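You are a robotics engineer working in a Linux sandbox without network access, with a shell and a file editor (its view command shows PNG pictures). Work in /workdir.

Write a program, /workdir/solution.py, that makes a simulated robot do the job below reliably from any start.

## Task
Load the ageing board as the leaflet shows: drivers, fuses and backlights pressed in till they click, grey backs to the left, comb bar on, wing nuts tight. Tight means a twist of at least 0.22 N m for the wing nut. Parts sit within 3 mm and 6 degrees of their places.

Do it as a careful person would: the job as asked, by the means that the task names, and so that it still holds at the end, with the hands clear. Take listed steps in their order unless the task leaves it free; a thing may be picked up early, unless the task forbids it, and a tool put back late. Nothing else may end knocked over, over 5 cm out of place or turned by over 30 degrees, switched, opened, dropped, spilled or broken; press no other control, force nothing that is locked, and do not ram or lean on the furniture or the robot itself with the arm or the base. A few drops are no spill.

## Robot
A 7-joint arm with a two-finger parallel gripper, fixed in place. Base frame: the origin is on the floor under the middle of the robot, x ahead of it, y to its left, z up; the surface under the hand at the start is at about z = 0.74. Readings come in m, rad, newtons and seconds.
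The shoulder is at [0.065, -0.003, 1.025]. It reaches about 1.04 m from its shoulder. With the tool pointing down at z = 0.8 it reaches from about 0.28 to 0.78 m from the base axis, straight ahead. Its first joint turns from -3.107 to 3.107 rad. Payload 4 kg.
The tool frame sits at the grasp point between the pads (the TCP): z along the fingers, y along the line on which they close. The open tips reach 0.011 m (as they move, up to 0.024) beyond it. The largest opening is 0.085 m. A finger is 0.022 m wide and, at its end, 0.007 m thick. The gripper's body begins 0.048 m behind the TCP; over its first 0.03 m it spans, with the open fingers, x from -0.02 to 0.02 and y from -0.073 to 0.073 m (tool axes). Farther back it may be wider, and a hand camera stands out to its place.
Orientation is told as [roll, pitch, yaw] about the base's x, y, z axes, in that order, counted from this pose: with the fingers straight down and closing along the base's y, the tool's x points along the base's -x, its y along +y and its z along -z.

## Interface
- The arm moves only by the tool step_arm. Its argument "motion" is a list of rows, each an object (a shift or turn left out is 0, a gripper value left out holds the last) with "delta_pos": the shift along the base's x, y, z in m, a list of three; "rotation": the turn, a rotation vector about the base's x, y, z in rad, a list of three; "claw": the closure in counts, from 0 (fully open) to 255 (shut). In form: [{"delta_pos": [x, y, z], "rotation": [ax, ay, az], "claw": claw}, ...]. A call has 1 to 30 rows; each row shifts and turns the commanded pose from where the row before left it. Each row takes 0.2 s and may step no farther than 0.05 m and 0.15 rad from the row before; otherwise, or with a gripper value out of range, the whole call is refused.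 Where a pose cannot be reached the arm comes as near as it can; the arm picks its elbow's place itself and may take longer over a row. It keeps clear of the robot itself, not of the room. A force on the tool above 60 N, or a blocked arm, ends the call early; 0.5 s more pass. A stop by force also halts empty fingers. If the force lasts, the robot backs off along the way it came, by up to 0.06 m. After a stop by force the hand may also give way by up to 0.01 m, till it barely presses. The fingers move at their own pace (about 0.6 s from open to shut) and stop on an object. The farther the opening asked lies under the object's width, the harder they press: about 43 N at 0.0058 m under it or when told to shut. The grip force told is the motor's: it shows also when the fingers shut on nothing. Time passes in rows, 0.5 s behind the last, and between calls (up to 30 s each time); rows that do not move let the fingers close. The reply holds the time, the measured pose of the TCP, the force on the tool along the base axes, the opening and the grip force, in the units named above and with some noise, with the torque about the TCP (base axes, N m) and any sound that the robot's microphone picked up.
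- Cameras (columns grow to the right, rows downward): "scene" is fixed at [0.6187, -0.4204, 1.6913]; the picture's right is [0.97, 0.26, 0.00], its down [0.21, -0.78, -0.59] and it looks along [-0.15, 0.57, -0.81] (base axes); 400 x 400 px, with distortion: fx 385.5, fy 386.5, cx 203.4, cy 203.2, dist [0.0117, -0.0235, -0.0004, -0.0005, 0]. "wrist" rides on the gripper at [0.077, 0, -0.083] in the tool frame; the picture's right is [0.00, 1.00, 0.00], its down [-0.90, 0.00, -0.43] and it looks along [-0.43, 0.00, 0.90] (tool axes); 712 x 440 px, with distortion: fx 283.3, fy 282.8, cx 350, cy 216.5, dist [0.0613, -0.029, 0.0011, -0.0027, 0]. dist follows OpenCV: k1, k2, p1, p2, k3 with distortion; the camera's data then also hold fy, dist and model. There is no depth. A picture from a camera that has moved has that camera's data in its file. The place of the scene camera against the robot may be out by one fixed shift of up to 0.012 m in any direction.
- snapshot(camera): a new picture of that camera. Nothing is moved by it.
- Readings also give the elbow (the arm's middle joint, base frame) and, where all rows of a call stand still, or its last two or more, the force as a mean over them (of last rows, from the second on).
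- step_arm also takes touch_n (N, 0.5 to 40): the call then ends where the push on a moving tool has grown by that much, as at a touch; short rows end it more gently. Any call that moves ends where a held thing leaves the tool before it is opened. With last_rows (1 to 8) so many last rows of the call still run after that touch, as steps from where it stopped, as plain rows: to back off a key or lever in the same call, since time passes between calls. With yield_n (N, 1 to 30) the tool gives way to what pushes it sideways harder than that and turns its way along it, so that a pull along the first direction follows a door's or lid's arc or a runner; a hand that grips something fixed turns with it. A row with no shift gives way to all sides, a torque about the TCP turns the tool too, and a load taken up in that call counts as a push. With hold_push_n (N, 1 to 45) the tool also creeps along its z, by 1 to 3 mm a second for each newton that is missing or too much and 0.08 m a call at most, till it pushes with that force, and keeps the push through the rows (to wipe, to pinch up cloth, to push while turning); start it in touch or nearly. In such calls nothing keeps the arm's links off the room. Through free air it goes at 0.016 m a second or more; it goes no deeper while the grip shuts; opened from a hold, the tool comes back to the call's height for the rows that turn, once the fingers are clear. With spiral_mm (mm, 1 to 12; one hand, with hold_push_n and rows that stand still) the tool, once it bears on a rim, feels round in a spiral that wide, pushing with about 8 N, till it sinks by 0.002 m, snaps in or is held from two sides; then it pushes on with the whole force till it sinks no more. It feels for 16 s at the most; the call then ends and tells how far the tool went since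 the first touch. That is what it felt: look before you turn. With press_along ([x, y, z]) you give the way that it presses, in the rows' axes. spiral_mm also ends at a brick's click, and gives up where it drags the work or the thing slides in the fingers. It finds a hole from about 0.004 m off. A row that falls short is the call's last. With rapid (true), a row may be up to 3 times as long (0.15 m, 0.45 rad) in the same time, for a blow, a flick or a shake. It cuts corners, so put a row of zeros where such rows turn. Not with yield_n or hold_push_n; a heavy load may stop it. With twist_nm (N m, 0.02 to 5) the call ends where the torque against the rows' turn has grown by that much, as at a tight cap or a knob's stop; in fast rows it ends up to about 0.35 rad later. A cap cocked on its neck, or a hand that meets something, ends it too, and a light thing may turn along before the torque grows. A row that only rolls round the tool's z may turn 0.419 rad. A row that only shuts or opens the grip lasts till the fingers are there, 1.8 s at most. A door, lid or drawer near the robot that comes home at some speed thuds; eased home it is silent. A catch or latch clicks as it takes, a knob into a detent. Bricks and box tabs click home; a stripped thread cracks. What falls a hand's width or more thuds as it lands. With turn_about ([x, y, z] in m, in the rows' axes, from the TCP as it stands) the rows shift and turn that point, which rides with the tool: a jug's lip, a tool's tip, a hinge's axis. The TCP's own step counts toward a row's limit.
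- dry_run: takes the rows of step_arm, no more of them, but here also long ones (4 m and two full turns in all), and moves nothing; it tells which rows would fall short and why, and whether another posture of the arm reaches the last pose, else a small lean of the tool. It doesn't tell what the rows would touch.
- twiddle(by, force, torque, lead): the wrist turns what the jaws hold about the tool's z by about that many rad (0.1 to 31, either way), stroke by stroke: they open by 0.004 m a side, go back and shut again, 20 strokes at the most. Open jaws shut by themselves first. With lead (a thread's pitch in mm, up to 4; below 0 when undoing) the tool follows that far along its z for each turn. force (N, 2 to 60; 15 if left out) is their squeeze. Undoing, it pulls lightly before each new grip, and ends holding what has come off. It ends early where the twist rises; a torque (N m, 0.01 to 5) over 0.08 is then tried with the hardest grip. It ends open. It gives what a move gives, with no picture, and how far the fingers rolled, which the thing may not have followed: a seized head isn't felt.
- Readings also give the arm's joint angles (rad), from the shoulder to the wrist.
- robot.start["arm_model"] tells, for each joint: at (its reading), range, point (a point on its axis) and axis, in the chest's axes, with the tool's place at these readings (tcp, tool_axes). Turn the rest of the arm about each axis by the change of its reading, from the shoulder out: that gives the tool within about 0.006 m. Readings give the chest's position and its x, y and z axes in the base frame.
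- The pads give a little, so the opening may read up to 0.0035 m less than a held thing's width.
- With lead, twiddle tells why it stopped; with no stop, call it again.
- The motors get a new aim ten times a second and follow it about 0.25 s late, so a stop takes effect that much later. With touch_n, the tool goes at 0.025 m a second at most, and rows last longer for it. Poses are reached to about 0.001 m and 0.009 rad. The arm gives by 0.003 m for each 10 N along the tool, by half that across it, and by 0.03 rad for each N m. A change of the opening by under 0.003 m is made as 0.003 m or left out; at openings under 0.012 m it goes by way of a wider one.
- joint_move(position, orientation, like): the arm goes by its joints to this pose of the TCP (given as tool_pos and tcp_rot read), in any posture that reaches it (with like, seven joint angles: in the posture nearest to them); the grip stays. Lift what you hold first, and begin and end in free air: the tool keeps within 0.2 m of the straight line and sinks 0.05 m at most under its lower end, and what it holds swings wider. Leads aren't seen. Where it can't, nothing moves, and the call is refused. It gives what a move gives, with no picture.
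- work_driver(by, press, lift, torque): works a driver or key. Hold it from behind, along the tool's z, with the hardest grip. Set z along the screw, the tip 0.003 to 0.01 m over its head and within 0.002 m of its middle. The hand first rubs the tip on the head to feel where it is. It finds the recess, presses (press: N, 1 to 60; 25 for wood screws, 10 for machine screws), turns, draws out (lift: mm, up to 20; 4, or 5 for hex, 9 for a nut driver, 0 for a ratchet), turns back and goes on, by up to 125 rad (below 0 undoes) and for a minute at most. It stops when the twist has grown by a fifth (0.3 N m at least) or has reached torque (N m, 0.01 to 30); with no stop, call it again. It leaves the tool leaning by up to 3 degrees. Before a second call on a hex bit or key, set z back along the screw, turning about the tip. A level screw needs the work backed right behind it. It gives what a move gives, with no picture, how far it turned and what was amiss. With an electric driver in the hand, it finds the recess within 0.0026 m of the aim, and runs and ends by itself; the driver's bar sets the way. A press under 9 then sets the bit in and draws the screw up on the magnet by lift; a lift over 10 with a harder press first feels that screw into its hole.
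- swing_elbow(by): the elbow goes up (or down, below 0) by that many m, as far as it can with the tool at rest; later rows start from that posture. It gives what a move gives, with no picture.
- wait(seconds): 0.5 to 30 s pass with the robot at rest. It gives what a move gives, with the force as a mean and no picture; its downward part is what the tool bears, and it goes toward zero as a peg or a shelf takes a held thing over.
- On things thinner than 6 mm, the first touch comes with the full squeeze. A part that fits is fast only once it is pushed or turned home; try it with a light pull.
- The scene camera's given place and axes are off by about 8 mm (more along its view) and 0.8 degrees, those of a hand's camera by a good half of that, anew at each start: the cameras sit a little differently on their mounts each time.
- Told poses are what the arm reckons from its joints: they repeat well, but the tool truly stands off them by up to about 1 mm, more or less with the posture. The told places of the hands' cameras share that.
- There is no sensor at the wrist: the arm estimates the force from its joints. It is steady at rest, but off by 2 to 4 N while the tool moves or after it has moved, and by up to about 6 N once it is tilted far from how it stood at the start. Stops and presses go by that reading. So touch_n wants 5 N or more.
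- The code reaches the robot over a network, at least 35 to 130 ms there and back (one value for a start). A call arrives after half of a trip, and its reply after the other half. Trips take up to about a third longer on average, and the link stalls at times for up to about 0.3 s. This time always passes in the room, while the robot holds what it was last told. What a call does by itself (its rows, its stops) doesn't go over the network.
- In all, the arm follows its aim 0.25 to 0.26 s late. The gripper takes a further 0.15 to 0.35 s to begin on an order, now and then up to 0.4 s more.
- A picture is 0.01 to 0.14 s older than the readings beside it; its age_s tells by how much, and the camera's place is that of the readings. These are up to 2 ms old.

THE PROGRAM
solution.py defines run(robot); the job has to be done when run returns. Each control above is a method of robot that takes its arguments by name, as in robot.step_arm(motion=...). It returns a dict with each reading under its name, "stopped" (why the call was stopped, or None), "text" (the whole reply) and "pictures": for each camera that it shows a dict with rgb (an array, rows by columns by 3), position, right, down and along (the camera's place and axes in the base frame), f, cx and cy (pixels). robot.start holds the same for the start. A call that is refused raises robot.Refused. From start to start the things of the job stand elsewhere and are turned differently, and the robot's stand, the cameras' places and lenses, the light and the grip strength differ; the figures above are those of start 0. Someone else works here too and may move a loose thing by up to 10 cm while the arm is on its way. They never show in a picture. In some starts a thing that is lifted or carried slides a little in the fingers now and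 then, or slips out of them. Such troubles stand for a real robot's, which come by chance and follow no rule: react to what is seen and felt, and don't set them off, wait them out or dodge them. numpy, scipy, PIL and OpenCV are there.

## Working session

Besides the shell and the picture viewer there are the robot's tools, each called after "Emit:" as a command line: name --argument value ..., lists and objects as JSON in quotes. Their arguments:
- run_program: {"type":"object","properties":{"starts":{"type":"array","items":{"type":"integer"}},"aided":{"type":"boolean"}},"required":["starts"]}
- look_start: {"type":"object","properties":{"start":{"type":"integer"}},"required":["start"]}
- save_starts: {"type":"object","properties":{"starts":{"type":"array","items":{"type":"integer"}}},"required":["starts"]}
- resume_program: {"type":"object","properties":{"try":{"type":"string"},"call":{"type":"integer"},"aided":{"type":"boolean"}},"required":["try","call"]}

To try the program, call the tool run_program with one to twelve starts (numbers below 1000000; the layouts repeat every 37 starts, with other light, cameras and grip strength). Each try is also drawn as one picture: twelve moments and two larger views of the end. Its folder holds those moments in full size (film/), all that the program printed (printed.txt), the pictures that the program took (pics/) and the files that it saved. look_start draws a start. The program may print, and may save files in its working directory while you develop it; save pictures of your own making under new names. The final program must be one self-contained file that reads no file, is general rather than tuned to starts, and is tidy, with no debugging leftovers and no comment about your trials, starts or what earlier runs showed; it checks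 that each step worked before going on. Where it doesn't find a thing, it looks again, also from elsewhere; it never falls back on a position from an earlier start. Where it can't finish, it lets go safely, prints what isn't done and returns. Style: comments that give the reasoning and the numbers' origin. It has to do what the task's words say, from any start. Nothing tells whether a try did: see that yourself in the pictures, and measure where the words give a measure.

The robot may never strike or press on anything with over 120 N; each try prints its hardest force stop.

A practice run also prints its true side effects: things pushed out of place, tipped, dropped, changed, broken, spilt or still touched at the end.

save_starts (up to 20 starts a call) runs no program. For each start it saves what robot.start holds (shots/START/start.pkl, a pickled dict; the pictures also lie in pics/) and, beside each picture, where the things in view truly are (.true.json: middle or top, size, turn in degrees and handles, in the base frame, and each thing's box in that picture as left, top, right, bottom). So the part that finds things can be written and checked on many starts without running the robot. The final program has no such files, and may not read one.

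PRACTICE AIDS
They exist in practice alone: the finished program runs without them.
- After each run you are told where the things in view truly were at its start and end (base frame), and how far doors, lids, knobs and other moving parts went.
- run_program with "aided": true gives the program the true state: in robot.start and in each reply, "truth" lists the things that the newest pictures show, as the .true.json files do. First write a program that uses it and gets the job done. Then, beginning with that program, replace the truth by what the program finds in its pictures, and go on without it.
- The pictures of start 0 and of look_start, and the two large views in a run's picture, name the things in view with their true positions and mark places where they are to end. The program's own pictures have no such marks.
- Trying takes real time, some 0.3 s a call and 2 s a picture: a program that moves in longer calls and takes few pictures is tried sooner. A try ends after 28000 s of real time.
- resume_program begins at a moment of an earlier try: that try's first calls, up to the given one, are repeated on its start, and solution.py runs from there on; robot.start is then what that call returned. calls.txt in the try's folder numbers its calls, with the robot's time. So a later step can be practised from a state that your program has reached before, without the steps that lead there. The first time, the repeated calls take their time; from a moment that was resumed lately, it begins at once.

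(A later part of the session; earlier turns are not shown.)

```bash
cd /workdir && cat src/80_job.py
```

```text
# ---------------------------------------------------------------- the job

class Job:
    CLEAR = 0.016       # a held part's foot is this far over its socket or stud for the last picture

    def __init__(self, robot):
        self.arm, self.bench = Arm(robot), Bench()
        self.mover = Mover(self.arm, self.bench)
        self.eyes = Eyes(self.mover)
        self.undone = ["the whole job"]
        # The part in the hand, its grasp and its pose in the tool frame; where it and the tool were at first.
        self.part = self.grasp = self.held = self.origin = self.first_tool = None

    # Taking and leaving parts.

    def pick(self, part, grasp, least):
        """Takes the part if a last picture bears out at least the given share of its outline."""
        arm, kind = self.arm, part.kind
        for _ in range(2):
            hover = backed(part.pose @ grasp.settling @ grasp.hand, HOVER)
            # The bar's place along its length shows only at an end, so the camera goes over one.
            aside = hover.shifted(level(hover.x) * 0.075).raised(0.02)
            if kind is BAR and self.mover.possible(aside, hand_boxes(grasp.opening), self.bench.obstacles()):
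                hover = aside
            self.mover.go(hover, grasp.opening)
            pose, share = self.eyes.refit(self.eyes.shoot(), part)
            moved = np.linalg.norm(pose(kind.middle) - part.middle)
            if share < least or moved > 0.015:
                raise Trouble(f"the {kind.name} is not where it was")
            part.pose = pose
            if moved < 3 * MM:
                break
        pose = part.pose @ grasp.settling
        tool = pose @ grasp.hand
        if span(backed(tool, HOVER).p - arm.aim.p) > 0.01:
            self.mover.go(backed(tool, HOVER))
        arm.move(backed(tool, HOVER - 0.01))
        # For a thin part that lies flat every tenth of a mm counts, so the tips go down till they touch.
        gap = hand_boxes(grasp.opening)[FINGERS].at(tool).corners()[..., 2].min() - self.bench.under(part.middle)[2]
        further = gap + 2 * MM if gap < 3 * MM and grasp.depth < 6 * MM else 0
        if arm.lower(tool.p[2] - further, 7 if further else 12, rising(tool)) > further + 2.5 * MM:
            raise Trouble(f"something keeps the fingers off the {kind.name}")
        arm.grip(grasp.width - 8 * MM)      # the full force, but not the travel to wedge a part under a pad
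        # Closing centres the part between the pads and squares it to them.
        held = arm.pose.inv() @ pose
        centre = held(grasp.hand([0, 0, tip_reach(grasp.width)]))
        held = held.turned(turn_onto(held.R @ grasp.axis, EY), centre).shifted(-EY * centre[1])
        self.part, self.grasp, self.held, self.origin, self.first_tool = part, grasp, held, pose, arm.pose
        part.doubt(pose)
        self.check_grip()
        self.mover.rise()
        self.check_grip()

    def check_grip(self):
        if abs(self.arm.width - self.grasp.width) > min(2.5 * MM, self.grasp.width / 2):
            raise Trouble(f"the {self.part.kind.name} is not in the fingers as it should be")

    def load_boxes(self):
        return self.part.kind.boxes.at(self.held).grown(2 * MM)

    def carry(self, pose):
        """Brings the held part to the pose."""
        self.mover.go(pose @ self.held.inv(), load=self.load_boxes())
        self.check_grip()

    def let_go(self, pose):
        """Opens the fingers and lifts them off the part, which is now at the pose."""
        self.arm.ease_off()
        self.arm.grip(self.grasp.opening)
        self.part.pose, self.part = pose, None
        self.mover.rise()

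    def sink(self, tool, slack):
        """Lowers the held part till it rests. Where it catches more than `slack` over the tool's pose,
        on a holder's rim, a stud's top or the shoulder under its thread, it feels round for the hole."""
        above = np.inf
        while True:
            before, above = above, self.arm.lower(tool.p[2] - 7 * MM, 7) - 7 * MM
            self.check_grip()
            if above < slack or above > before - 2 * MM:
                return above < slack
            self.arm.press(10, spiral_mm=3)

    def check_hold(self, pressed=False):
        """Takes a picture, and reads from it how the part now sits in the hand."""
        view, before = self.eyes.shoot(), self.held
        self.held = self.eyes.in_hand(view, self.part.kind, before, self.first_tool, pressed)
        for flip in self.part.kind.flips[1:]:
            if np.linalg.norm(turn_between(self.held.R, before.R @ flip.R)) < 1:
                self.origin = self.origin @ flip
                raise Trouble(f"the {self.part.kind.name} is the other way round")
        return view

    def set_down(self, pose):
        """Puts the held part down at the pose, by feel. A holder's mouth can be 25 mm above that.
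        A part that has sunk into a holder is placed by it; any other has to be looked at again."""
        part = self.part
        self.carry(pose.raised(0.04))
        self.check_hold()
        tool = pose @ self.held.inv()
        self.arm.move(tool.raised(0.032))
        sunk = self.sink(tool, 4 * MM)
        self.let_go(pose)
        part.measured = False
        if not (sunk and any(np.allclose(pose.p, holder.p) for holder in self.bench.empty_holders(part))):
            part.doubt(pose)

    def lay_down(self, pose):
        """Stands the held bar on end in the pose, by feel, and lays it down from there."""
        arm, bar = self.arm, self.part
        self.carry(pose.raised(0.03))
        if not 2 * MM < arm.lower(arm.aim.p[2] - 0.045, 5) < 0.03:
            raise Trouble("the comb bar does not hang in the fingers as it should")
        try:
            arm.move(*laying(arm.aim, self.bench.table))
        finally:        # it has turned in the grip, so it cannot be taken back
            self.let_go(pose)
            bar.doubt(flat_pose(self.bench.under(pose.p - 0.19 * level(pose.z)), bearing(pose.z)))

    def shove(self, part, push):
        """Pushes a part with the shut finger tips, and looks again at any other that it may have run into.
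        The tips feel for the top that it lies on, to stay just over it. A part that is pinched shoots
        away, so they go at 6 mm a second: in the 0.25 s that a stop takes, the push then grows by only 10 N."""
        arm, track = self.arm, part.middle + np.linspace(0, push.shift, 10)
        nudged = [other for other in self.bench.loose(part) if other.gap(track) < part.kind.radius]
        part.pushes.append((part.middle, unit(push.shift)))
        self.mover.lower_tips(push.tool, 1.5 * MM)
        arm.ease_off()
        part.doubt(part.pose.shifted(push.shift))
        if arm.rows(arm.path([arm.aim.shifted(push.shift)], 1.2 * MM), touch_n=8):
            arm.aim = arm.pose
        arm.move(arm.aim.shifted(-3 * MM * unit(push.shift)))
        self.mover.rise()
        for other in nudged:
            other.doubt(other.pose)
            self.eyes.find(other)

    def put_aside(self, part):
        """Takes a part that is in the way to a free spot, or else pushes it. Returns whether there was a way."""
        planner = Planner(self.mover, part, part.pose)
        try:
            if step := planner.aside():
                self.pick(part, step[0], 0.58)
                self.set_down(step[1])
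            elif (push := planner.shove()).tool:
                self.shove(part, push)
            else:
                return False
        except Trouble:
            self.recover(part)
        self.eyes.find(part)
        return True

    def refuge(self):
        """Where to put the held part after a trouble: back where it came from or, if it has turned too far
        in the grip for that, on a free spot as it is."""
        arm, kind, now = self.arm, self.part.kind, self.arm.pose @ self.held
        spots = self.bench.free_spots(Part(kind, self.part.colour, now), now.p)
        hand, obstacles = hand_boxes(arm.width), self.bench.obstacles().grown(-4 * MM)
        for pose in [self.origin] + [kind.resting(turn(UP * (bearing(spot) - bearing(now.p))) @ now.R, spot)
                                     for spot in spots]:
            tool = pose @ self.held.inv()
            if (self.mover.possible(tool, hand, obstacles, 1.5)
                    and self.mover.route(arm.aim, tool.raised(0.04), hand, self.load_boxes())):
                return pose
        return self.origin

    def recover(self, part):
        """Frees the hand after a trouble."""
        arm, bench, part = self.arm, self.bench, self.part or part
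        arm.ease_off()
        if self.part:
            now = arm.pose @ self.held
            if lifted := np.linalg.norm(now.p - self.origin.p) > 5 * MM:
                arm.grip(0)
            if lifted and arm.width > 1.5 * MM:
                self.grasp = self.grasp._replace(width=arm.width, opening=max(self.grasp.opening, arm.width + 6 * MM))
                return self.set_down(self.refuge())
            part.doubt(part.kind.resting(now.R, bench.under(now(part.kind.middle))) if lifted else self.origin)
            self.part = None
            arm.grip(max(self.grasp.opening, arm.width + 6 * MM))
        elif part.pose:
            part.doubt(part.pose)
        self.mover.rise()

    # Fitting parts.

    def line_up(self, slot, home, pressed):
        """Holds the part just over its slot, by a picture of both. Returns the tool's pose for the
        part's being home."""
        self.carry(home.raised(slot.depth + self.CLEAR))
        view = self.check_hold(pressed)
        board = self.eyes.board_near(view, slot, slot.kind.boxes.at(self.arm.pose @ self.held))
        tool = board @ self.bench.board.inv() @ home @ self.held.inv()
        self.arm.move(tool.raised(slot.depth + self.CLEAR / 2))
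        return tool

    def enter(self, tool, slot):
        """Lowers the part into its socket or onto its stud; if it lands on the rim, it feels round.
        Returns whether it got past the rim."""
        arm, rim = self.arm, tool.p[2] + slot.depth - 0.8 * MM
        arm.lower(max(tool.p[2], rim - 9 * MM), 8)
        self.check_grip()
        if arm.pose.p[2] > rim:
            arm.press(12, spiral_mm=3)
        return arm.pose.p[2] < rim

    def plug(self, tool, slot):
        """Pushes harder step by step till the part clicks. Before the last steps it feels round, in case
        the part stands on the rim after all. Returns whether the part is in its socket, clicked or not."""
        self.enter(tool, slot)
        for force in (20, 28, 35, None, 25, 35):
            self.check_grip()
            if force:
                self.arm.push(force)
            else:
                self.arm.ease_off()
                self.arm.press(12, spiral_mm=3)
            if self.clicked():
                return True
            off = self.arm.pose.p - tool.p
            if span(off) > 4 * MM or off[2] < -4 * MM:      # beside the socket, or the part turns in the grip
                return False
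        return off[2] < slot.depth - 0.8 * MM

    def clicked(self):
        return "snap" in self.arm.sounds or "click" in self.arm.sounds

    def push_home(self, part):
        """Above 36 N a part slides in the grip, so a stiffer one is pushed with the shut finger tips.
        They go on pushing only while they stay on its top."""
        arm, top = self.arm, part.pose @ flat_pose(UP * part.kind.corners[:, 2].max())
        self.mover.touch(top, 8 * MM, part)
        for force in (20, 30, 38, 45, 51):      # a fit takes up to 45 N, and the reading may be 6 N too high
            arm.push(force)
            off = arm.pose.p - top.p - UP * tip_reach(0)
            if self.clicked() or span(off) > 4 * MM or off[2] < -1.5 * MM:
                break
        arm.ease_off()
        self.mover.rise()

    def slide_on(self, tool, slot):
        """A tube or the bar goes down the studs till it rests."""
        if not self.sink(tool, 12 * MM):     # the part may have slid in the grip by 6 mm, and the bar catch 5 mm up
            return False
        if slot.kind is BAR:
            # One end may still sit on a stud's shoulder, 3 mm high; a wiggle under a light push frees it.
            sizes, rates = np.array([[1.5 * MM, 1.5 * MM, 0, 0, 0, 0.012], [1, 1.5, 0, 0, 0, 2.5]])
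            wiggle = [self.arm.aim.nudged(sizes * np.sin(rates * t)) for t in np.linspace(0, 4 * np.pi, 29)[1:]]
            self.arm.press(5, self.arm.path(wiggle))
            self.arm.press(10)
        return True

    def start_thread(self, tool, slot):
        """Gives the nut its first turn as it is held, with a light push, as far as the wrist goes. It may
        be held off its middle, so the hand goes round the nut's axis and not its own."""
        arm = self.arm
        if not self.enter(tool, slot):
            return False
        angles = np.arange(0, -2.6 - arm.joints[6], -0.14)
        arm.press(6, [arm.STILL] + arm.path(arm.aim.turned(UP * angle, arm.aim(self.held.p)) for angle in angles))
        self.check_grip()
        return True

    def run_down(self, nut, home):
        """Screws the nut down in half turns till it is tight. The pads take its 16 mm hub, with the
        wings between them so that it cannot slip; opened to 48 mm they pass round the wings."""
        arm, hub, wide = self.arm, 16 * MM, 48 * MM
        last = bearing(home.p) - 60 * DEG       # the hand's yaw at the end of each stroke
        height, stroke = nut.pose.p[2] - home.p[2], (bearing(nut.pose.x) - last - 0.1) % np.pi + 0.1
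        for count in range(24):     # about 12 are needed
            height -= PITCH * stroke / (2 * np.pi)
            tool = Pose(home.p + UP * (max(height, 0) + 3.5 * MM + tip_reach(hub)), hand_axes(heading(last + stroke)))
            if count:
                arm.roll(np.pi, 0.4)
            else:
                self.mover.go(tool.raised(0.025), wide)
            arm.move(tool, step=0.015)
            arm.grip(0)
            try:
                if abs(arm.width - hub) > 3 * MM:
                    raise Trouble("the wing nut is not on its stud")
                while (left := wrap(stance(arm.aim)[0] - last - 1) + 1) > 0.05:
                    if arm.roll(-left, twist_nm=0.3) and self.tighten():
                        return
            finally:
                arm.grip(wide)
            stroke = wrap(stance(arm.aim)[0] - last) + np.pi
        raise Trouble("the wing nut does not get tight")

    def tighten(self):
        """Turns on in small steps and reads the twist at rest after each. The readings have no true zero,
        so they count from those of the last dozen strokes, when the nut ran free. They scatter by 0.1 N m,
        so the mean of three has to lie nearly three times that over the 0.22 N m that count as tight."""
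        arm, zero = self.arm, np.median(self.arm.twists[-60:])
        for step in range(1, 26):
            arm.rows(arm.roll_rows(-0.04, 0.05) + [arm.STILL] * 2)
            twist = np.mean(arm.twists[-3:]) - zero
            if step >= 3 and twist > 0.5:
                return True
            if step >= 5 and twist < 0.15:      # the stop was only noise
                break
        return False

    def insert(self, slot, home):
        """Gets the held part into its socket or onto its stud, and lets go of it."""
        arm = self.arm
        method = {TUBE: self.slide_on, BAR: self.slide_on, NUT: self.start_thread}.get(slot.kind, self.plug)
        for tries in range(3):
            tool = self.line_up(slot, home, tries > 0)
            if method(tool, slot):
                now = arm.pose @ self.held
                return self.let_go(Pose([*home.p[:2], now.p[2]], now.R) if slot.kind is NUT else home)
            arm.ease_off()
            slid = arm.pose.p[2] - tool.p[2] - slot.depth
            if slot.kind is CARD and abs(slid) < 7 * MM:        # it stands on the rim, which tells where its foot is
                self.held = arm.pose.inv() @ (arm.pose @ self.held).raised(-slid)
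            arm.move(arm.aim.raised(tool.p[2] + slot.depth + self.CLEAR - arm.aim.p[2]), step=0.01)
        raise Trouble(f"the {slot.name} does not go in")

    def is_down(self, part, home):
        """Whether a part in its slot needs no more pushing. A shoulder or a backlight can hold an
        end of the bar up by 3 to 5 mm, which a touch beside each stud shows."""
        if part.kind is not BAR:
            return self.clicked() or not part.kind.clicks
        heights = []
        for x in STUDS:
            heights.append(self.mover.touch(home @ flat_pose(mm(0.8 * x, 0, 14)), 8 * MM, part))
            self.mover.rise()
        return np.abs(heights).max() < 1.6 * MM

    def secure(self, part, slot, home):
        """Sees to it that a part in its slot is tight or all the way down, and is still there with the hand off it."""
        if part.kind is NUT:
            self.run_down(part, home)
            return self.mover.rise()
        if part.kind.clicks and not self.clicked():
            self.push_home(part)
        if not self.is_down(part, home):
            raise Trouble(f"the {slot.name} is not all the way down")
        if not self.eyes.confirm(part):
            raise Trouble(f"the {slot.name} has not stayed in its place")

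    def advance(self, part, slot, chance, stir):
        """Takes the part one step on its way to the slot. Returns whether it is there now."""
        home = self.bench.board @ slot.pose
        off, slack = part.middle - home(part.kind.middle), slot.depth if part.kind is NUT else 3 * MM
        inside = span(off) < 3 * MM and part.pose.tilt < 6 * DEG and off[2] < slack
        if not (inside and self.is_down(part, home)):
            planner = Planner(self.mover, part, home)
            step = planner.plan(chance)
            low = part.middle[2] < self.bench.table + 0.05      # from higher up a push would make it fall
            poor = step is None or low and (stir or step[0].cost > SHAKY and len(part.pushes) < 3)
            push = planner.shove() if poor else Push()
            # The more pushes have not freed the part, the smaller the gain for which another one is moved.
            gain = 0.15 + 0.4 * 0.4 ** len(part.pushes)
            if step is None and any(map(self.put_aside, planner.blockers(push.worth + gain))):
                return False
            if push.tool:
                self.shove(part, push)
                return False
            if step is None:
                raise Trouble(f"the {slot.name} cannot be gripped where it lies")
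            grasp, goal = step
            self.arm.sounds = ""
            self.pick(part, grasp, 0.35 if chance else 0.58)       # after a trouble its pose is fresh
            if not np.allclose(goal.p, home.p):
                (self.lay_down if part.kind is BAR and abs(goal.x[2]) > 0.9 else self.set_down)(goal)
                return False
            self.insert(slot, goal)
        self.secure(part, slot, home)
        return True

    def load(self, slot):
        """Brings a part of the right kind and colour to the slot, starting afresh after each trouble.
        Returns whether that worked."""
        spare = [p for p in self.bench.parts if (p.kind, p.colour, p.fitted) == (slot.kind, slot.colour, False)]
        if not spare:
            raise Trouble(f"there is no part for the {slot.name}")
        part, troubles, upset = min(spare, key=lambda p: (p.given_up, p.pose is None)), 0, False
        self.arm.sounds = ""
        for step in range(1, 31):
            try:
                # A part that gives much trouble, or gets no nearer to its slot, is shifted first.
                stir = upset and troubles == 5 or step % 10 == 0
                if upset:
                    self.recover(part)
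                upset = False
                if troubles > 7 or part.pose is None and not self.eyes.find(part):
                    break
                if self.advance(part, slot, 0.5 * troubles, stir):
                    part.fitted = True
                    self.undone.remove(slot.name)
                    return True
            except TROUBLES as trouble:
                print(f"At the {slot.name}: {trouble}.")
                troubles, upset = troubles + 1, True
        if upset:
            self.recover(part)
        part.given_up += 1
        return False

    def work(self):
        self.eyes.survey()
        slots = leaflet_steps(self.bench.zone_colours)
        self.undone = [slot.name for slot in slots]
        for part in self.bench.parts:
            with contextlib.suppress(*TROUBLES):        # it is looked for again when its turn comes
                self.eyes.find(part)
        for _, waiting in itertools.groupby(slots, key=lambda slot: slot.kind):
            # A part that has fallen in among its like may come free only when they are gone.
            for _ in range(2):
                waiting = [slot for slot in waiting if not self.load(slot)]
            if waiting:
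                raise Trouble(f"the {waiting[0].name} could not be fitted")

    def put_back(self):
        """A part that is still held is put down in a safe place; failing that, it is lowered till it touches."""
        with contextlib.suppress(Trouble):
            if self.part:
                self.recover(self.part)
        if self.part:
            self.arm.lower(self.bench.table, 7)
            self.let_go(self.arm.pose @ self.held)

    def withdraw(self):
        self.arm.climb(self.bench.table + 0.25)


def run(robot):
    job = Job(robot)
    for step in (job.work, job.put_back, job.withdraw):
        try:
            step()
        except Exception as trouble:        # whatever it is, the hand still has to let go and get clear
            print(f"Stopped: {trouble}.")
    print("Not done: " + ", ".join(job.undone) if job.undone else "The board is loaded.")
```

```bash
cd /workdir && cat src/30_arm.py
```

```text
# ---------------------------------------------------------------- the arm

TOOL_DOWN = np.diag([-1.0, 1.0, -1.0])      # the tool's axes at roll = pitch = yaw = 0
DOWN = [0.0, 0.0, -1.0]
FULL_OPEN = 0.0853
WRIST = 0.31                                # from the TCP back to where the wrist bends (arm_model)
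CAMERA = np.array([0.077, 0.0, -0.083])     # the hand camera's place in the tool frame


def tip_reach(width):
    """How far the finger tips stand beyond the TCP. The fingers swing on 57.5 mm links, which
    gives the stated 11 mm when open and 24 mm when shut."""
    return np.sqrt(0.0575 ** 2 - (width / 2 - 0.0056) ** 2) - 0.033


@functools.lru_cache(maxsize=256)
def hand_boxes(width):
    """The hand in the tool frame, as measured by lowering it onto a stud: for each finger the pad, two
    steps of its backing and its link; then the knuckles, the gripper's body, the round wrist (two boxes
    crosswise), the hand camera and the arm's own camera housing."""
    y, tip, body = width / 2 / MM, tip_reach(width) / MM, 63 + 10 * (width / FULL_OPEN) ** 2
    fingers = [box((-x, x), (s * (y + inner), s * (y + outer)), (tip - back, tip - front)) for s in (-1, 1)
               for x, inner, outer, front, back in ((11, 0, 7.5, 0, 39), (11, 3, 11.5, 6, 13), (13.5, 3, 15.5, 13, 39),
                                                    (16, 1, 33, 39, 59))]
    return Boxes.around(*fingers, centred(0, 0, 16, min(y + 42, body), (-50, tip - 59)),
                        centred(0, 0, 20, body, (-78, -48)),
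                        centred(0, 0, 50, 36, (-360, -76)), centred(0, 0, 36, 50, (-360, -76)),
                        box((40, 105), (-28, 28), (-112, -57)), box((40, 86), (-45, 45), (-190, -135)))


# Of the hand's boxes: the fingers, all behind them, what the hand camera sees, and what may be lowest.
FINGERS, BEHIND, IN_VIEW, LOWEST = slice(8), slice(8, None), slice(10), [0, 4, 10, 12]


def hand_axes(side, lean=0.0):
    """Tool axes with the camera on the level side `side`; lean > 0 swings the fingers that way."""
    x = level(side)
    y = np.cross(-UP, x)
    return turn(y * lean) @ np.column_stack([x, y, -UP])


def tips_at(R, point):
    """The tool's pose with axes R that has the shut finger tips (22 by 15 mm) standing on the point.
    If they lean, they stand on a corner."""
    return pose_with(R, UP * tip_reach(0), point + UP * (np.abs(R[2, :2]) @ mm(11, 7.5)))


def rising(tool):
    """The steepest way up that slides along the pads' faces."""
    return unit(UP - tool.y[2] * tool.y)


def backed(tool, distance):
    return tool.shifted(distance * rising(tool))


def stance(pose):
    """The yaw and lean of hand_axes that come nearest to the pose, and the turn left over."""
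    side = level(np.cross(pose.y, -UP))
    lean = np.arctan2(pose.z @ side, -pose.z[2])
    return bearing(side), lean, hand_axes(side, lean).T @ pose.R


def sweep(a, b, bulge, step=0.03, swing=0.12):
    """Poses on the way from a to b. The wrist goes round the base on an arc, which bulges outwards by
    so much. The hand yaws the way round that keeps its camera from passing the robot's side, where
    the last joint ends."""
    ends = []
    for pose in (a, b):
        yaw, lean, rest = stance(pose)
        wrist = pose.p - WRIST * pose.z
        ends.append([span(wrist), bearing(wrist), pose.p[2], wrap(yaw - bearing(wrist)), lean,
                     *Rotation.from_matrix(rest).as_rotvec()])

    def poses(count):
        for k, (radius, out, z, yaw, lean, *rest) in enumerate(np.linspace(*ends, count + 1)):
            R, radius = hand_axes(heading(out + yaw), lean) @ turn(rest), radius + bulge * np.sin(np.pi * k / count)
            yield Pose([*(radius * heading(out) + WRIST * R[:, 2])[:2], z], R)

    trial = list(poses(10))
    pace = max(max(np.linalg.norm(q.p - p.p) / step, np.linalg.norm(turn_between(p.R, q.R)) / swing)
               for p, q in zip(trial, trial[1:]))
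    return list(poses(int(10 * pace) + 1))


class Kinematics:
    """The arm's joint angles with the elbow at its highest, where the third joint is at 0."""

    def __init__(self, start):
        chest = Pose(start["chest position"], np.array(start["chest axes"]).T)
        first, shoulder, _, elbow, _, wrist, _ = chest(start["arm_model"]["point"])
        self.shoulder = np.append(first[:2], shoulder[2])
        self.upper, self.lower = np.linalg.norm(elbow - shoulder), np.linalg.norm(wrist - elbow)

    def angles(self, p, R):
        """The seven angles for a tool pose, or for arrays of poses; NaN where the arm is too short."""
        x, y, z = np.moveaxis(p - WRIST * R[..., 2] - self.shoulder, -1, 0)
        bend = (x * x + y * y + z * z - self.upper ** 2 - self.lower ** 2) / (2 * self.upper * self.lower)
        q1, q4 = np.arctan2(y, x), np.arccos(np.where(np.abs(bend) < 1, bend, np.nan))
        q2 = np.arctan2(np.hypot(x, y), z) - np.arctan2(self.lower * np.sin(q4), self.upper + self.lower * np.cos(q4))
        # The last three joints are the Euler angles of the tool in a frame whose z is the forearm.
        forearm = Rotation.from_euler("ZY", np.nan_to_num(np.stack([q1, q2 + q4], -1))).as_matrix()
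        M = forearm.swapaxes(-1, -2) @ R
        return np.stack([q1, q2, 0 * q1, q4, -np.arctan2(M[..., 1, 2], M[..., 0, 2]),
                         np.arccos(np.clip(M[..., 2, 2], -1, 1)), np.arctan2(M[..., 2, 1], M[..., 2, 0])], -1)

    def strain(self, p, R):
        """Grows as the joints near their ends, and is infinite at them. A nearly straight elbow cannot
        follow small corrections, and a nearly straight wrist may flip over. In the last 0.15 m of the
        arm's reach no posture is easy, so there more is put up with."""
        q = self.angles(p, R)[..., 3:]
        outside = np.abs(q - [1.475, 0, 1.1, 0]) - [0.775, 1.6, 0.6, 2.4]       # of the ranges that are easy
        strain = 0.05 * (q[..., 1] ** 2 + q[..., 3] ** 2) + np.maximum(outside, 0) @ [2, 2, 3, 2]
        strain *= np.interp(np.linalg.norm(p - self.shoulder, axis=-1), (0.87, 0.93), (1, 0.35))
        return np.where((outside < [0.2, 0.5, 0.25, 0.5]).all(-1), strain, np.inf)

    def forearm(self, tool):
        """A box round the arm from the elbow to the wrist."""
        q = self.angles(tool.p, tool.R)
        frame = Pose(tool.p - WRIST * tool.z, turn(UP * q[0]) @ turn(EY * (q[1] + q[3])))
        return Boxes.around(box((-50, 50), (-50, 50), (-self.lower / MM, 0))).at(frame)


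class Arm:
    """Moves by poses instead of rows, and keeps the last readings, the sounds heard and the twists felt.

    The arm follows its commanded pose with a dead band of 1 mm and 0.009 rad. Rows are counted
    from that commanded pose, so it is tracked here as `aim`; counting from the measured pose
    would add the dead band twice.
    """

    STILL = {"delta_pos": [0.0, 0.0, 0.0]}
    GIVE, SWAY = 0.46 * MM, 0.15 * MM       # the arm yields upwards and outwards by this for each newton of a push

    def __init__(self, robot):
        self.robot, self.reply = robot, robot.start
        self.kinematics = Kinematics(robot.start)
        self.aim, self.sounds, self.twists = self.pose, "", []

    @property
    def pose(self):
        return Pose(self.reply["tool_pos"],
                    Rotation.from_euler("xyz", self.reply["tcp_rot"]).as_matrix() @ TOOL_DOWN)

    @property
    def width(self):
        return self.reply["width"]

    @property
    def force(self):
        return np.array(self.reply.get("mean force", self.reply["contact_force"]))

    @property
    def joints(self):
        return np.array(self.reply["joint angles"])

    def call(self, name, **arguments):
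        try:
            self.reply = getattr(self.robot, name)(**arguments)
        except self.robot.Refused as refusal:
            raise Trouble(f"{name} was refused: {refusal}") from None
        self.sounds += str(self.reply.get("heard", ""))
        self.twists.append(self.reply["wrist_torque"][2])
        return self.reply["stopped"]

    def rows(self, rows, **options):
        """Runs rows in as many calls as they need. Returns why it stopped early, or None."""
        for k in range(0, len(rows), 30):
            for row in rows[k:k + 30]:
                self.aim = self.aim.nudged(row.get("delta_pos", [0.0] * 3) + row.get("rotation", [0.0] * 3))
            stopped = self.call("step_arm", motion=rows[k:k + 30], **options)
            if "out of reach" in self.reply["text"]:
                self.aim = self.pose
                raise Trouble("the arm does not reach")
            if stopped:
                return stopped
        return None

    def path(self, poses, step=0.048, swing=0.148):
        """Rows from the commanded pose through the given poses in straight lines."""
        rows, last = [], self.aim
        for pose in poses:
            shift, rotation = pose.p - last.p, turn_between(last.R, pose.R)
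            n = int(max(np.linalg.norm(shift) / step, np.linalg.norm(rotation) / swing)) + 1
            rows += [{"delta_pos": (shift / n).tolist(), "rotation": (rotation / n).tolist()}] * n
            last = pose
        return rows

    def move(self, *poses, step=0.048, opening=None):
        """A move through free air."""
        rows = self.path(poses, step) + [self.STILL] * 3       # the arm takes a second to settle
        if opening is not None:
            rows[0] = dict(rows[0], claw=self.claw(opening))
        stopped = self.rows(rows)
        off = np.concatenate([self.pose.p - self.aim.p, turn_between(self.aim.R, self.pose.R)])
        if stopped:
            self.aim = self.pose
            raise Trouble(f"a move was stopped: {stopped}")
        # Beyond the dead band the commanded pose is not where it was thought to be.
        if np.linalg.norm(off[:3]) > 2.5 * MM or np.linalg.norm(off[3:]) > 0.025:
            self.aim = self.pose
        else:
            self.aim = self.aim.nudged(0.2 * off)

    def climb(self, z):
        """Goes straight up to the height z, or as far as the joints and the robot's own body let it."""
        with contextlib.suppress(Trouble):
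            self.move(self.aim.raised(max(0, z - self.aim.p[2])))

    def lower(self, z, touch, way=UP):
        """Goes down along the line `way` to the height z, or till it meets `touch` newtons. Returns by
        how much it stayed above z."""
        def level_with(height):
            return self.aim.shifted(way * (height - self.aim.p[2]) / way[2])

        if self.rows(self.path([level_with(z)], 4 * MM), touch_n=touch):
            self.aim = level_with(self.pose.p[2])
        return self.pose.p[2] - z

    def press(self, force, rows=(STILL,) * 5, **options):
        """Pushes straight down through the rows. Returns why it stopped early, or None.
        A spiral leaves the aim where the tool is."""
        stopped = self.rows(list(rows), hold_push_n=force, press_along=DOWN, **options)
        base = self.pose if options else self.aim
        self.aim = base.raised(self.pose.p[2] - self.GIVE * self.force[2] - base.p[2])
        return stopped

    @staticmethod
    def roll_rows(angle, pace):
        n = int(abs(angle) / pace) + 1
        return [{"rotation": [0.0, 0.0, angle / n]}] * n

    def roll(self, angle, pace=0.14, **options):
        """Turns about the upright by `pace` rad a row. Returns why it stopped early, or None."""
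        stopped = self.rows(self.roll_rows(angle, pace), **options)
        if stopped:
            self.aim = self.pose
        return stopped

    def push(self, force):
        """Brings the downward push to `force`. Unlike a press it does not follow a thing that gives way,
        and it makes up for the sway, which would jam a part in its socket."""
        shift = (self.force[2] - force) * (self.GIVE * UP + self.SWAY * level(self.aim.p))
        self.rows(self.path([self.aim.shifted(shift)], 4 * MM) + [self.STILL] * 3)

    def ease_off(self):
        """Takes the push away without pulling. Up to 4 N may be the reading's own error."""
        for _ in range(3):
            if self.force[2] > 4:
                self.push(2)

    def raise_elbow(self):
        """Rows let the elbow drift sideways, and in the end the wrist's joints run out of travel."""
        if abs(self.joints[2]) > 0.45 and self.joints[1] > 0.2:
            self.call("swing_elbow", by=0.3)

    @property
    def twisted(self):
        """Whether the wrist has flipped over, which turns its first and last joints by half a turn."""
        return np.abs(self.joints - self.kinematics.angles(self.aim.p, self.aim.R))[4:].max() > 2

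    def joint_move(self, pose, like):
        angles = Rotation.from_matrix(pose.R @ TOOL_DOWN).as_euler("xyz")
        self.call("joint_move", position=pose.p.tolist(), orientation=angles.tolist(), like=list(map(float, like)))
        self.aim = self.pose

    @staticmethod
    def claw(opening):
        return int(np.clip(round((FULL_OPEN - opening) * 3000), 0, 255))    # 3 counts to the mm

    def grip(self, opening):
        self.rows([{"claw": self.claw(opening)}, self.STILL])
```

```bash
cd /workdir && cat src/50_bench.py
```

```text
# ---------------------------------------------------------------- what is where

# Colours after balancing a picture so that the table top shows as TABLE_COLOUR.
TABLE_COLOUR, BROWN, PRINT_GREEN = np.array([[46, 100, 88], [128, 104, 82], [50, 118, 72]], float)
PAINTS = {"white": (1, 1, 1), "green": (0.48, 1, 0.48), "orange": (1, 0.6, 0.16),
          "purple": (0.62, 0.36, 1), "blue": (0.25, 0.45, 1)}


def colour_scores(rgb):
    """How near each colour is in hue to each of PAINTS, as cosines."""
    rgb = np.asarray(rgb) / (np.linalg.norm(rgb, axis=-1, keepdims=True) + 1e-6)
    return rgb @ np.array([unit(paint) for paint in PAINTS.values()]).T


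def lamp_colour(rgb):
    return COLOURS[colour_scores(rgb)[:3].argmax()]


def shared_out(rgbs):
    """The lamp colours that fit some samples best if each occurs equally often."""
    choices = np.arange(len(rgbs)) % 3
    return [COLOURS[k] for k in choices[linear_sum_assignment(-colour_scores(rgbs)[:, choices])[1]]]


def colours_at(views, points, screens):
    """For each view the colours of the points; NaN where it does not show them."""
    colours = []
    for view in views:
        px = view.pixels(points)
        shown = view.sees(px) & ~blocked(view.pose.p, points, (view.hand + screens).planes())
        colours.append(np.where(shown[:, None], view.sample(px[None], view.rgb)[0], np.nan))
    return np.reshape(colours, (-1, len(points), 3))


def colour_at(views, points, screens=Boxes.around()):
    """The median colour of some points over the views that show them; black if none does."""
    colours = colours_at(views, points, screens)
    seen = colours[~np.isnan(colours[..., 0])]
    return np.median(seen, axis=0) if len(seen) else np.zeros(3)


def centred_bar(views, pose, screens):
    """The bar's long edges fit as well at any place along it. So its pose is slid to where it covers the
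    most that is blue and the least that is not."""
    xs = np.arange(-400, 401)
    colours = colours_at(views, pose(mm(*[(x, y, 7) for y in (-7, 7) for x in xs])), screens).reshape(-1, len(xs), 3)
    blue, shown = colour_scores(colours).argmax(-1) == list(PAINTS).index("blue"), ~np.isnan(colours[..., 0])
    cover = np.convolve((2 * blue - shown).sum(0), np.abs(xs) * MM < BAR.radius, "same")
    return pose.shifted(pose.x * xs[np.argmax(cover - 0.1 * np.abs(xs))] * MM)


def grooved_bar(views, pose, screens):
    """The bar's outline fits either way up; only its nine grooves tell which side is its underside. Over
    each 26 mm they change the brightness by 40 per cent, where on the plain top it stays within 5."""
    pose = pose @ BAR.flips[int(pose.z[2] < 0)]
    line = mm(*[(x, 12 * pose.y[2], 14 - 2.5 * abs(pose.y[2])) for x in range(-117, 117)])
    shades = colours_at(views, pose(line), screens).sum(-1).reshape(-1, 26)
    ripples = np.ptp(shades, axis=1) / (shades.max(1) + 1)
    return pose @ BAR.flips[int((ripples > 0.15).sum() > (ripples < 0.15).sum())]


def disc(diameter):
    return cv2.getStructuringElement(cv2.MORPH_ELLIPSE, (int(diameter) | 1,) * 2)


def grid(frame, half_x, half_y, cell):
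    """A table of points on the frame's level plane."""
    x, y = np.meshgrid(np.arange(-half_x, half_x, cell), np.arange(-half_y, half_y, cell))
    return frame(np.dstack([x, y, 0 * x]))


def coverage(views, points, test):
    """For each point the share of the views showing it in which its colour passes the test."""
    passed, shown = np.zeros((2, *points.shape[:2]), np.float32)
    for view in views:
        clear = view.filled.copy()
        view.paint(clear, view.hand.corners(), 0)
        px = view.pixels(points)
        clear = view.sample(px, clear, cv2.INTER_NEAREST)
        passed += clear * test(*view.sample(px, view.rgb).transpose(2, 0, 1))
        shown += clear
    return passed / np.maximum(shown, 1)


def find_patch(cover, points, inside, outside, yaws):
    """Slides and turns a stencil over the map, for the most cover inside and the least outside.

    inside and outside are lists of solids seen from above. Returns the stencil's pose and the
    mean cover inside less that outside.
    """
    step, best = points[0, 1] - points[0, 0], (-1.0, None)
    cell, size = np.linalg.norm(step), np.abs(np.vstack(outside)).max() * 1.42
    x, y = np.meshgrid(*[np.arange(-int(size / cell), int(size / cell) + 1) * cell] * 2)
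    spots = np.column_stack([x.ravel(), y.ravel(), 0 * x.ravel()])
    for yaw in yaws:
        inner, outer = (Boxes.around(*solids).grown(UP).at(flat_pose((0, 0, 0), yaw - bearing(step))).holds(spots)
                        for solids in (inside, outside))
        outer &= ~inner
        stencil = (inner / inner.sum() - outer / outer.sum()).reshape(x.shape).astype(np.float32)
        _, score, _, (col, row) = cv2.minMaxLoc(cv2.filter2D(cover, -1, stencil, borderType=cv2.BORDER_CONSTANT))
        if score > best[0]:
            best = score, flat_pose(points[row, col], yaw)
    return best[1], best[0]


def with_rim(solid):
    """A solid's corners pushed 20 mm outwards."""
    return solid + np.sign(solid) * 20 * MM


def groups(points, radius):
    """Splits points into groups that are no wider than twice the radius, the fullest first."""
    while len(points):
        near = span(points[:, None] - points) < radius
        taken = span(points - points[near[near.sum(1).argmax()]].mean(0)) < radius + 2 * MM
        yield points[taken]
        points = points[~taken]


class Bench:
    """The places of the fixtures and the parts, and the specks: small cells in which something
    lies that has not been recognised yet."""

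    CELL = 2 * MM
    STRANGE = 26        # grey levels; a bare top's grain and mottling stay under this

    def __init__(self):
        self.table = 0.74       # the task's figure, until the board has been measured
        self.board = self.plate = self.rack = self.leaflet = None
        self.parts, self.zone_colours = [], ()
        self.specks, self.speck_colours = np.zeros((0, 3)), np.zeros(0, int)
        self.rim = None         # the hull of the table top

    # Finding the fixtures.

    def find_board(self, views):
        """The print is greener than the table and has less blue in it."""
        points = grid(flat_pose([*views[0].pose.p[:2], self.table + BOARD_HEIGHT * MM]), 0.8, 0.8, 5 * MM)
        cover = coverage(views, points, lambda r, g, b: (g > 1.2 * r) & (b < 0.76 * g))
        guess, score = find_patch(cover, points, [PRINT], [with_rim(PRINT)], np.arange(0, 180, 3) * DEG)
        if score < 0.35:
            return False
        fits = [fit_pose(views, BOARD.model, guess @ side, (10, 10, 4), (0.3, 0.3, 3), (8, 6, 4, 3, 2))
                for side in EITHER_WAY]
        self.board, share = max(fits, key=lambda f: f[1])
        return share > 0.4

    def find_rim(self, views):
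        """The table top is the largest teal patch."""
        points = grid(flat_pose([*self.board.p[:2], self.table], bearing(self.board.x)), 0.8, 0.5, 4 * MM)
        teal = coverage(views, points, lambda r, g, b: (g > 1.3 * r) & (b > 0.7 * g) & (g > 30)) > 0.7
        _, patches = cv2.connectedComponents(cv2.morphologyEx(teal.astype(np.uint8), cv2.MORPH_OPEN, disc(5)))
        self.rim = ConvexHull(points[patches == np.bincount(patches[patches > 0]).argmax(), :2])
        return points

    def find_surroundings(self, views):
        """The table's edge, the two brown plates and the leaflet, which stand about square to the board."""
        points = self.find_rim(views)
        inland = self.inland(points) > 0.01
        yaws = bearing(self.board.x) + np.arange(-24, 25, 3) * DEG
        brown = inland * coverage(views, points, lambda r, g, b: (r > 1.08 * g) & (g > 1.05 * b))
        purple = coverage(views, points + 15 * MM * UP, lambda r, g, b: (b > 1.5 * g) & (r > 1.2 * g))
        plates = []
        for _ in range(2):
            pose, score = find_patch(brown, points, [PLATE_TOP], [with_rim(PLATE_TOP)], yaws)
            if score < 0.3:
                return False
            near = span(points - pose.p) < 0.16
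            brown[near] = 0
            plates.append((purple[near].sum(), pose))
        (_, self.rack), (_, self.plate) = sorted(plates, key=lambda p: p[0])       # the fuses are on the plate
        pale = inland * coverage(views, points, lambda r, g, b: (r > 0.8 * g) & (b > 0.8 * g))
        self.leaflet, score = find_patch(pale, points, [box((-211, 211), (0, 60), (0, 1))],
                                         [box((-241, 241), (-30, 30), (0, 1))], yaws)
        return score > 0.3 and self.fit_surroundings(views, (16, 12, 8, 5, 3))

    def fit_surroundings(self, views, reaches):
        shares = []
        for name, model, z in (("plate", PLATE.model, PLATE_HEIGHT), ("rack", RACK.model, PLATE_HEIGHT),
                               ("leaflet", LEAFLET, 0)):
            guess = getattr(self, name)
            pose, share = fit_pose(views, model, guess.raised(self.table + z * MM - guess.p[2]),
                                   (15, 15, 0.5), (0.05, 0.05, 4), reaches, spacing=6)
            setattr(self, name, pose)
            shares.append(share)
        return min(shares) > 0.1

    def calibrate(self, views, height_error):
        """Fits the board's pose together with the true seat of the camera on the hand, which is
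        some 5 mm and half a degree from the told one. Returns that correction."""
        def place(x, k):
            # Moving the camera comes to the same as moving the board the other way.
            return views[k].pose @ (views[k].told @ Pose().nudged(x[:6])).inv() @ self.board.nudged(x[6:])

        sigma = [*mm(6, 6, 6), 0.01, 0.01, 0.01, *mm(10, 10, height_error), 0.002, 0.002, 0.03]
        x, share = fit(views, BOARD.model, place, sigma, (12, 10, 8, 6, 4, 3, 2, 2), spacing=6)
        if share < 0.5:
            raise Trouble("the board does not look the same from all sides")
        self.board, mount = self.board.nudged(x[6:]), Pose().nudged(x[:6])
        self.table = self.board.p[2] - BOARD_HEIGHT * MM
        for view in views:
            view.pose = view.told @ mount
        return mount

    def read_cards(self, views):
        """The backlights in the rack. The front is more colourful than the grey back, or, if it is white, half as
        bright again. A face counts only from 12 degrees off edge-on; below that, the top edge blurs into it."""
        poses, fronts = [self.rack @ seat for seat in CARD_SEATS], []
        screens = Boxes.join(CARD.boxes.at(pose) for pose in poses)
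        for k, pose in enumerate(poses):
            faces = [colour_at([view for view in views if side * pose.y @ unit(view.pose.p - pose.p) > 0.18],
                               pose(mm(*[(x, 2 * side, 64) for x in (-8, 0, 8)])), screens) for side in (-1, 1)]
            front = np.argmax([face.max() + np.ptp(face) for face in faces])
            poses[k] = pose @ EITHER_WAY[front]
            fronts.append(faces[front])
        return [Part(CARD, colour, pose) for colour, pose in zip(shared_out(fronts), poses)]

    def take_stock(self, views):
        """Reads the zones' colours, and lists the parts. Those in holders are placed by their holders."""
        stripes = [self.board(mm(*[(x + d, -9.1, 0) for d in (-20, 0, 20)])) for x in ZONES]
        self.zone_colours = shared_out([colour_at(views, points) for points in stripes])
        self.parts = [Part(FUSE, "purple", self.plate @ pose) for pose in FUSE_SEATS]
        self.parts += [Part(TUBE, "white", self.plate @ pose) for pose in TUBE_SEATS]
        self.parts += self.read_cards(views) + [Part(BAR, "blue")] + [Part(DRIVER, colour) for colour in COLOURS[::-1]]
        self.parts += [Part(NUT, "white") for _ in STUDS]

    # The room that things take up.

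    def inland(self, points):
        """How far inside the table's edge each point lies."""
        return -(points[..., :2] @ self.rim.equations[:, :2].T + self.rim.equations[:, 2]).max(-1)

    def tops(self):
        """The boxes that parts can lie on."""
        return Boxes.join([PLATE.base.at(self.plate), RACK.base.at(self.rack), BOARD.base.at(self.board)])

    def height_under(self, points):
        """The height of the table, plate or board under each point."""
        heights, tops = np.full(len(points), self.table), self.tops()
        for k, pose in enumerate((self.plate, self.rack, self.board)):
            heights[tops[[k]].grown(UP).holds(points)] = pose.p[2]
        return heights

    def under(self, point):
        return np.append(point[:2], self.height_under(point[None]))

    def laid_flat(self, kind, pose):
        """The pose with the part flat on the top under it, if it is within 6 degrees and 4 mm of that."""
        face = np.rint(pose.R[2] * 0.503)       # the part's axis that is within 6 degrees of upright
        if face.any() and (face[2] < 1 or not kind.clicks):
            flat = kind.resting(turn(turn_onto(pose.R @ face, UP)) @ pose.R, self.under(pose(kind.middle)))
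            if np.linalg.norm(flat(kind.middle) - pose(kind.middle)) < 4 * MM:
                return flat
        return None

    def placed(self, *but):
        """The boxes of the parts whose places are known, but for some."""
        return Boxes.join(p.kind.boxes.at(p.pose) for p in self.parts if p.pose and p not in but)

    def loose(self, part):
        """The other parts that lie or stand loose in known places, the nearest first."""
        return sorted((p for p in self.parts if p.pose and not (p is part or p.fitted or p.seated)),
                      key=lambda p: p.gap(part.middle[None]))

    def known(self, *but):
        """The boxes of everything recognised that stands on the tops, but for some parts."""
        return Boxes.join([BOARD.fittings.at(self.board), PLATE.fittings.at(self.plate), RACK.fittings.at(self.rack),
                           LEAFLET_BOXES.at(self.leaflet), self.placed(*but)])

    def layer(self, height):
        """A box over the whole table, so many mm high."""
        return Boxes.around(box((-2000, 2000), (-2000, 2000), (-50, height))).at(flat_pose(UP * self.table))

    def obstacles(self, *but, margin=1.5 * MM):
        """What the hand must keep out of. A speck counts as 16 mm high, like a lying nut."""
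        if self.leaflet is None:
            return self.layer(280)      # until the leaflet is found, it may be anywhere
        low = self.specks[self.specks[:, 2] < self.table + 0.01]        # those on the board are mostly glare
        specks = Boxes(low + 8 * MM * UP, np.tile(np.eye(3), (len(low), 1, 1)), np.tile(mm(1, 1, 8), (len(low), 1)))
        return (self.layer(0) + self.tops()).grown(0.3 * MM) + (self.known(*but) + specks).grown(margin)

    # Finding loose things.

    def strangeness(self, view, px, covers):
        """For a table of pixels: how far the view's colour there is from that of the bare top in any
        light (NaN where `covers` are in the way), that colour, and whether the top is the board's print."""
        top = np.zeros_like(view.filled)
        view.paint(top, [np.insert(self.rim.points[self.rim.vertices], 2, self.table, axis=1)], 1)
        view.paint(top, self.tops().corners()[:2], 2, rim=4)
        view.paint(top, self.tops().corners()[2:], 0)
        view.paint(top, [self.board(PRINT)], 3)
        view.paint(top, (covers + view.hand).corners(), 0)
        top = view.sample(px, top * view.filled, cv2.INTER_NEAREST)
        rgb = view.sample(px, view.rgb)
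        off = [np.linalg.norm(rgb - np.clip(rgb @ bare / (bare @ bare), 0, 1.35)[..., None] * bare, axis=2)
               for bare in (TABLE_COLOUR, BROWN, PRINT_GREEN)]       # shadows darken without limit
        # An edge of a brown plate shows a mixture of the two colours.
        return np.choose(top, [np.nan, *off, np.abs(rgb @ unit(np.cross(TABLE_COLOUR, BROWN)))]), rgb, top == 3

    def evidence(self, view, part):
        """A picture of the evidence for the part: 1 where its colour shows and no known thing accounts for
        that, -1 where a bare top shows, and in between where the part could be behind something."""
        image, px = np.full(view.shape, -1, np.float32), np.dstack(np.indices(view.shape)[::-1])
        view.paint(image, self.known().corners(), -0.3, rim=-0.3)
        for colour in sorted(part.colours, key="white".__ne__):
            covers = [p.kind.boxes.at(p.pose) for p in self.parts if p.pose and colour in p.colours]
            covers += [Boxes.around(s).at(self.board) for s, c in zip(STRIPES, self.zone_colours) if c == colour]
            covers += [BOARD.fittings[len(SOCKETS):].at(self.board)] * (colour == "white")
            off, rgb, _ = self.strangeness(view, px, Boxes.join(covers + [LEAFLET_BOXES.at(self.leaflet)]))
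            image[np.isnan(off) & (image < 0)] = 0
            # Glare turns a colour towards white, so each colour but white is given a lead.
            scores = colour_scores(rgb) + 0.03 * (np.array(list(PAINTS)) == colour) * (colour != "white")
            image[(off > self.STRANGE) & (scores.argmax(-1) == list(PAINTS).index(colour))] = 1
        return cv2.GaussianBlur(image, (0, 0), 1)

    def support(self, views, images, part, pose):
        """The mean evidence on the part's body in this pose, over what the views would show of it.
        It is -1 for a pose that is sunk into a top or into another part, or hangs in the air. It also
        falls towards that if less than a fifth would show: so little fits some edge nearly anywhere."""
        kind, known, corners = part.kind, self.known(part).near(pose.p, 0.2), pose(part.kind.corners)
        clearance, boxes = (corners[:, 2] - self.table).min(), kind.boxes.at(pose)
        if (clearance < -3.5 * MM or self.tops().grown(-3.5 * MM).holds(corners).any()
                or boxes.grown(-4 * MM).meets(self.placed(part).grown(-4 * MM))
                or clearance > 3 * MM and not boxes.grown(3 * MM).meets(known + self.tops())):
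            return -1.0
        points, total, shown, whole = pose(kind.skin), 0.0, 1.0, 0.0
        for view, image in zip(views, images):
            px = view.pixels(points)
            weights = kind.showing(kind.normals @ pose.R.T, unit(view.pose.p - pose.p))
            whole += weights.sum()
            weights *= view.sees(px) & ~blocked(view.pose.p, points, (view.hand + known).planes())
            total, shown = total + weights @ view.sample(px[None], image)[0], shown + weights.sum()
        lacking = max(0, whole / 5 - shown)
        return (total - lacking) / (shown + lacking)

    def glimpses(self, views, images, part, point):
        """Groups of spots in the room round the point that show the part's colour in all the views."""
        spots = (grid(flat_pose([*point[:2], self.table]), 0.12, 0.12, 3 * MM).reshape(-1, 1, 3)
                 + np.arange(0, 0.12, 3 * MM)[:, None] * UP)
        odds = np.mean([view.sample(view.pixels(spots), image) for view, image in zip(views, images)], axis=0)
        odds *= (odds > 0.5) & (self.inland(spots) > 0) & (spots[..., 2] >= self.height_under(spots[:, 0])[:, None])
        if np.count_nonzero(odds) < 4:
            return []
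        spots = np.random.default_rng(0).choice(spots.reshape(-1, 3), 1000, p=(odds ** 6).ravel() / (odds ** 6).sum())
        return [group for group in groups(spots, part.kind.radius + 3 * MM) if len(group) > 10]

    @staticmethod
    def tumbled(views, images, kind, spots):
        """Poses at any tilt, best first, in which the part's body covers the most evidence in all views.
        Each starts with some point of it on one of the spots, and climbs from there by random steps."""
        def covered(p, R):
            points, normals = p[:, None] + (kind.skin - kind.middle) @ R.swapaxes(1, 2), kind.normals @ R.swapaxes(1, 2)
            return sum((kind.showing(normals, unit(view.pose.p - spots[0]))
                        * view.sample(view.pixels(points), image)).sum(1) for view, image in zip(views, images))

        chance = np.random.default_rng(0)
        R = Rotation.from_quat(chance.normal(size=(160, 4))).as_matrix()
        p = chance.choice(spots, len(R)) - np.einsum("nij,nj->ni", R, chance.choice(kind.skin, len(R)) - kind.middle)
        score = covered(p, R)
        for scale in np.geomspace(1, 0.05, 200):
            step = scale * chance.normal(size=(len(p), 6)) * chance.random((len(p), 1))
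            q, S = p + 0.4 * kind.radius * step[:, :3], Rotation.from_rotvec(step[:, 3:]).as_matrix() @ R
            new = covered(q, S)
            gain = new > score
            p[gain], R[gain], score[gain] = q[gain], S[gain], new[gain]
        return [pose_with(R[k], kind.middle, p[k]) for k in np.argsort(-score)]

    def map_specks(self, views, frame, half_x, half_y):
        """Renews the specks in a rectangle. Glare wanders from view to view and things do not,
        so a cell holds something only if it looks strange in over two thirds of the views of it."""
        points = grid(frame, half_x, half_y, self.CELL)
        points[..., 2] = self.height_under(points.reshape(-1, 3)).reshape(points.shape[:2])
        covers = self.known() + Boxes.around(*STRIPES).at(self.board)
        off, rgb, on_print = map(np.array, zip(*(self.strangeness(view, view.pixels(points + 7 * MM * UP), covers)
                                                 for view in views)))
        off[on_print != (points[..., 2] > self.table + 15 * MM)] = np.nan
        count = (~np.isnan(off)).sum(0)
        seen = (count >= 2) & (self.inland(points) > 0)
        pick = np.argsort(off, axis=0)[(count // 3,) + tuple(np.indices(count.shape))]       # NaN sorts last
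        off = np.where(seen, np.take_along_axis(off, pick[None], 0)[0], 0).astype(np.float32)
        # What glare is left is wider than any part.
        strange = cv2.morphologyEx(off, cv2.MORPH_TOPHAT, disc(48 * MM / self.CELL)) > self.STRANGE
        rows, cols = (2 * k for k in np.nonzero(strange[::2, ::2]))
        cells = np.rint((frame.inv()(self.specks)[:, :2] + [half_x, half_y]) / self.CELL).astype(int)
        within = ((cells >= 0) & (cells < seen.shape[::-1])).all(1)
        self.keep_specks(~(within & seen[cells[:, 1] * within, cells[:, 0] * within]))
        self.specks = np.vstack([self.specks, points[rows, cols]])
        self.speck_colours = np.append(self.speck_colours, colour_scores(rgb[pick[rows, cols], rows, cols]).argmax(1))

    def keep_specks(self, which):
        self.specks, self.speck_colours = self.specks[which], self.speck_colours[which]

    def enter(self, part, pose, views):
        """Notes where the views have shown a part. It explains the specks that it covers in two of them, with
        a 7 mm fringe of blur. If it is propped up, these lie under and behind it."""
        part.pose, part.measured = pose, True
        cover = part.kind.boxes.at(pose).grown(7 * MM).planes()
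        covered = sum(blocked(view.pose.p, self.specks + 7 * MM * UP, cover) for view in views)
        self.keep_specks(covered < min(2, len(views)))

    def heaps(self, part):
        """Groups of specks that have the part's colour and are no wider than it, the fullest first."""
        specks = self.specks[np.isin(self.speck_colours, [list(PAINTS).index(c) for c in part.colours])]
        return [heap for heap in groups(specks, part.kind.radius + 3 * MM) if len(heap) >= 3]

    def empty_holders(self, part):
        """The poses in which the part could stand in a holder."""
        poses = {FUSE: [self.plate @ pose for pose in FUSE_SEATS],
                 CARD: [self.rack @ pose @ side for pose in CARD_SEATS for side in EITHER_WAY]}
        others = self.placed(part).grown(2 * MM)
        return [pose for pose in poses.get(part.kind, ())
                if not any(part.kind.boxes.at(pose.raised(height)).meets(others) for height in (0, 0.012, 0.024))]

    def free_spots(self, part, goal, ample=0.06):
        """Seven places on the bare table with `ample` room round them, near the part's way to the goal and where
        the arm moves most freely, 0.58 m from its base."""
        points = grid(flat_pose(UP * self.table), 0.8, 0.8, 0.02).reshape(-1, 3)
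        points = points[(np.abs(span(points) - 0.58) < 0.2) & (self.inland(points) > part.kind.radius + 0.05)]
        room = np.minimum((self.known(part) + self.tops()).distance(points),
                          span(points[:, None] - self.specks).min(1, initial=1)) - part.kind.radius
        worth = (np.minimum(room, ample) - 0.15 * np.abs(span(points) - 0.58)
                 - 0.04 * (span(points - part.middle) + span(points - goal)))
        spots = []
        for k in np.argsort(-worth):
            if room[k] > 0.012 and len(spots) < 7 and all(span(points[k] - spot) > 0.09 for spot in spots):
                spots.append(points[k])
        return spots
```

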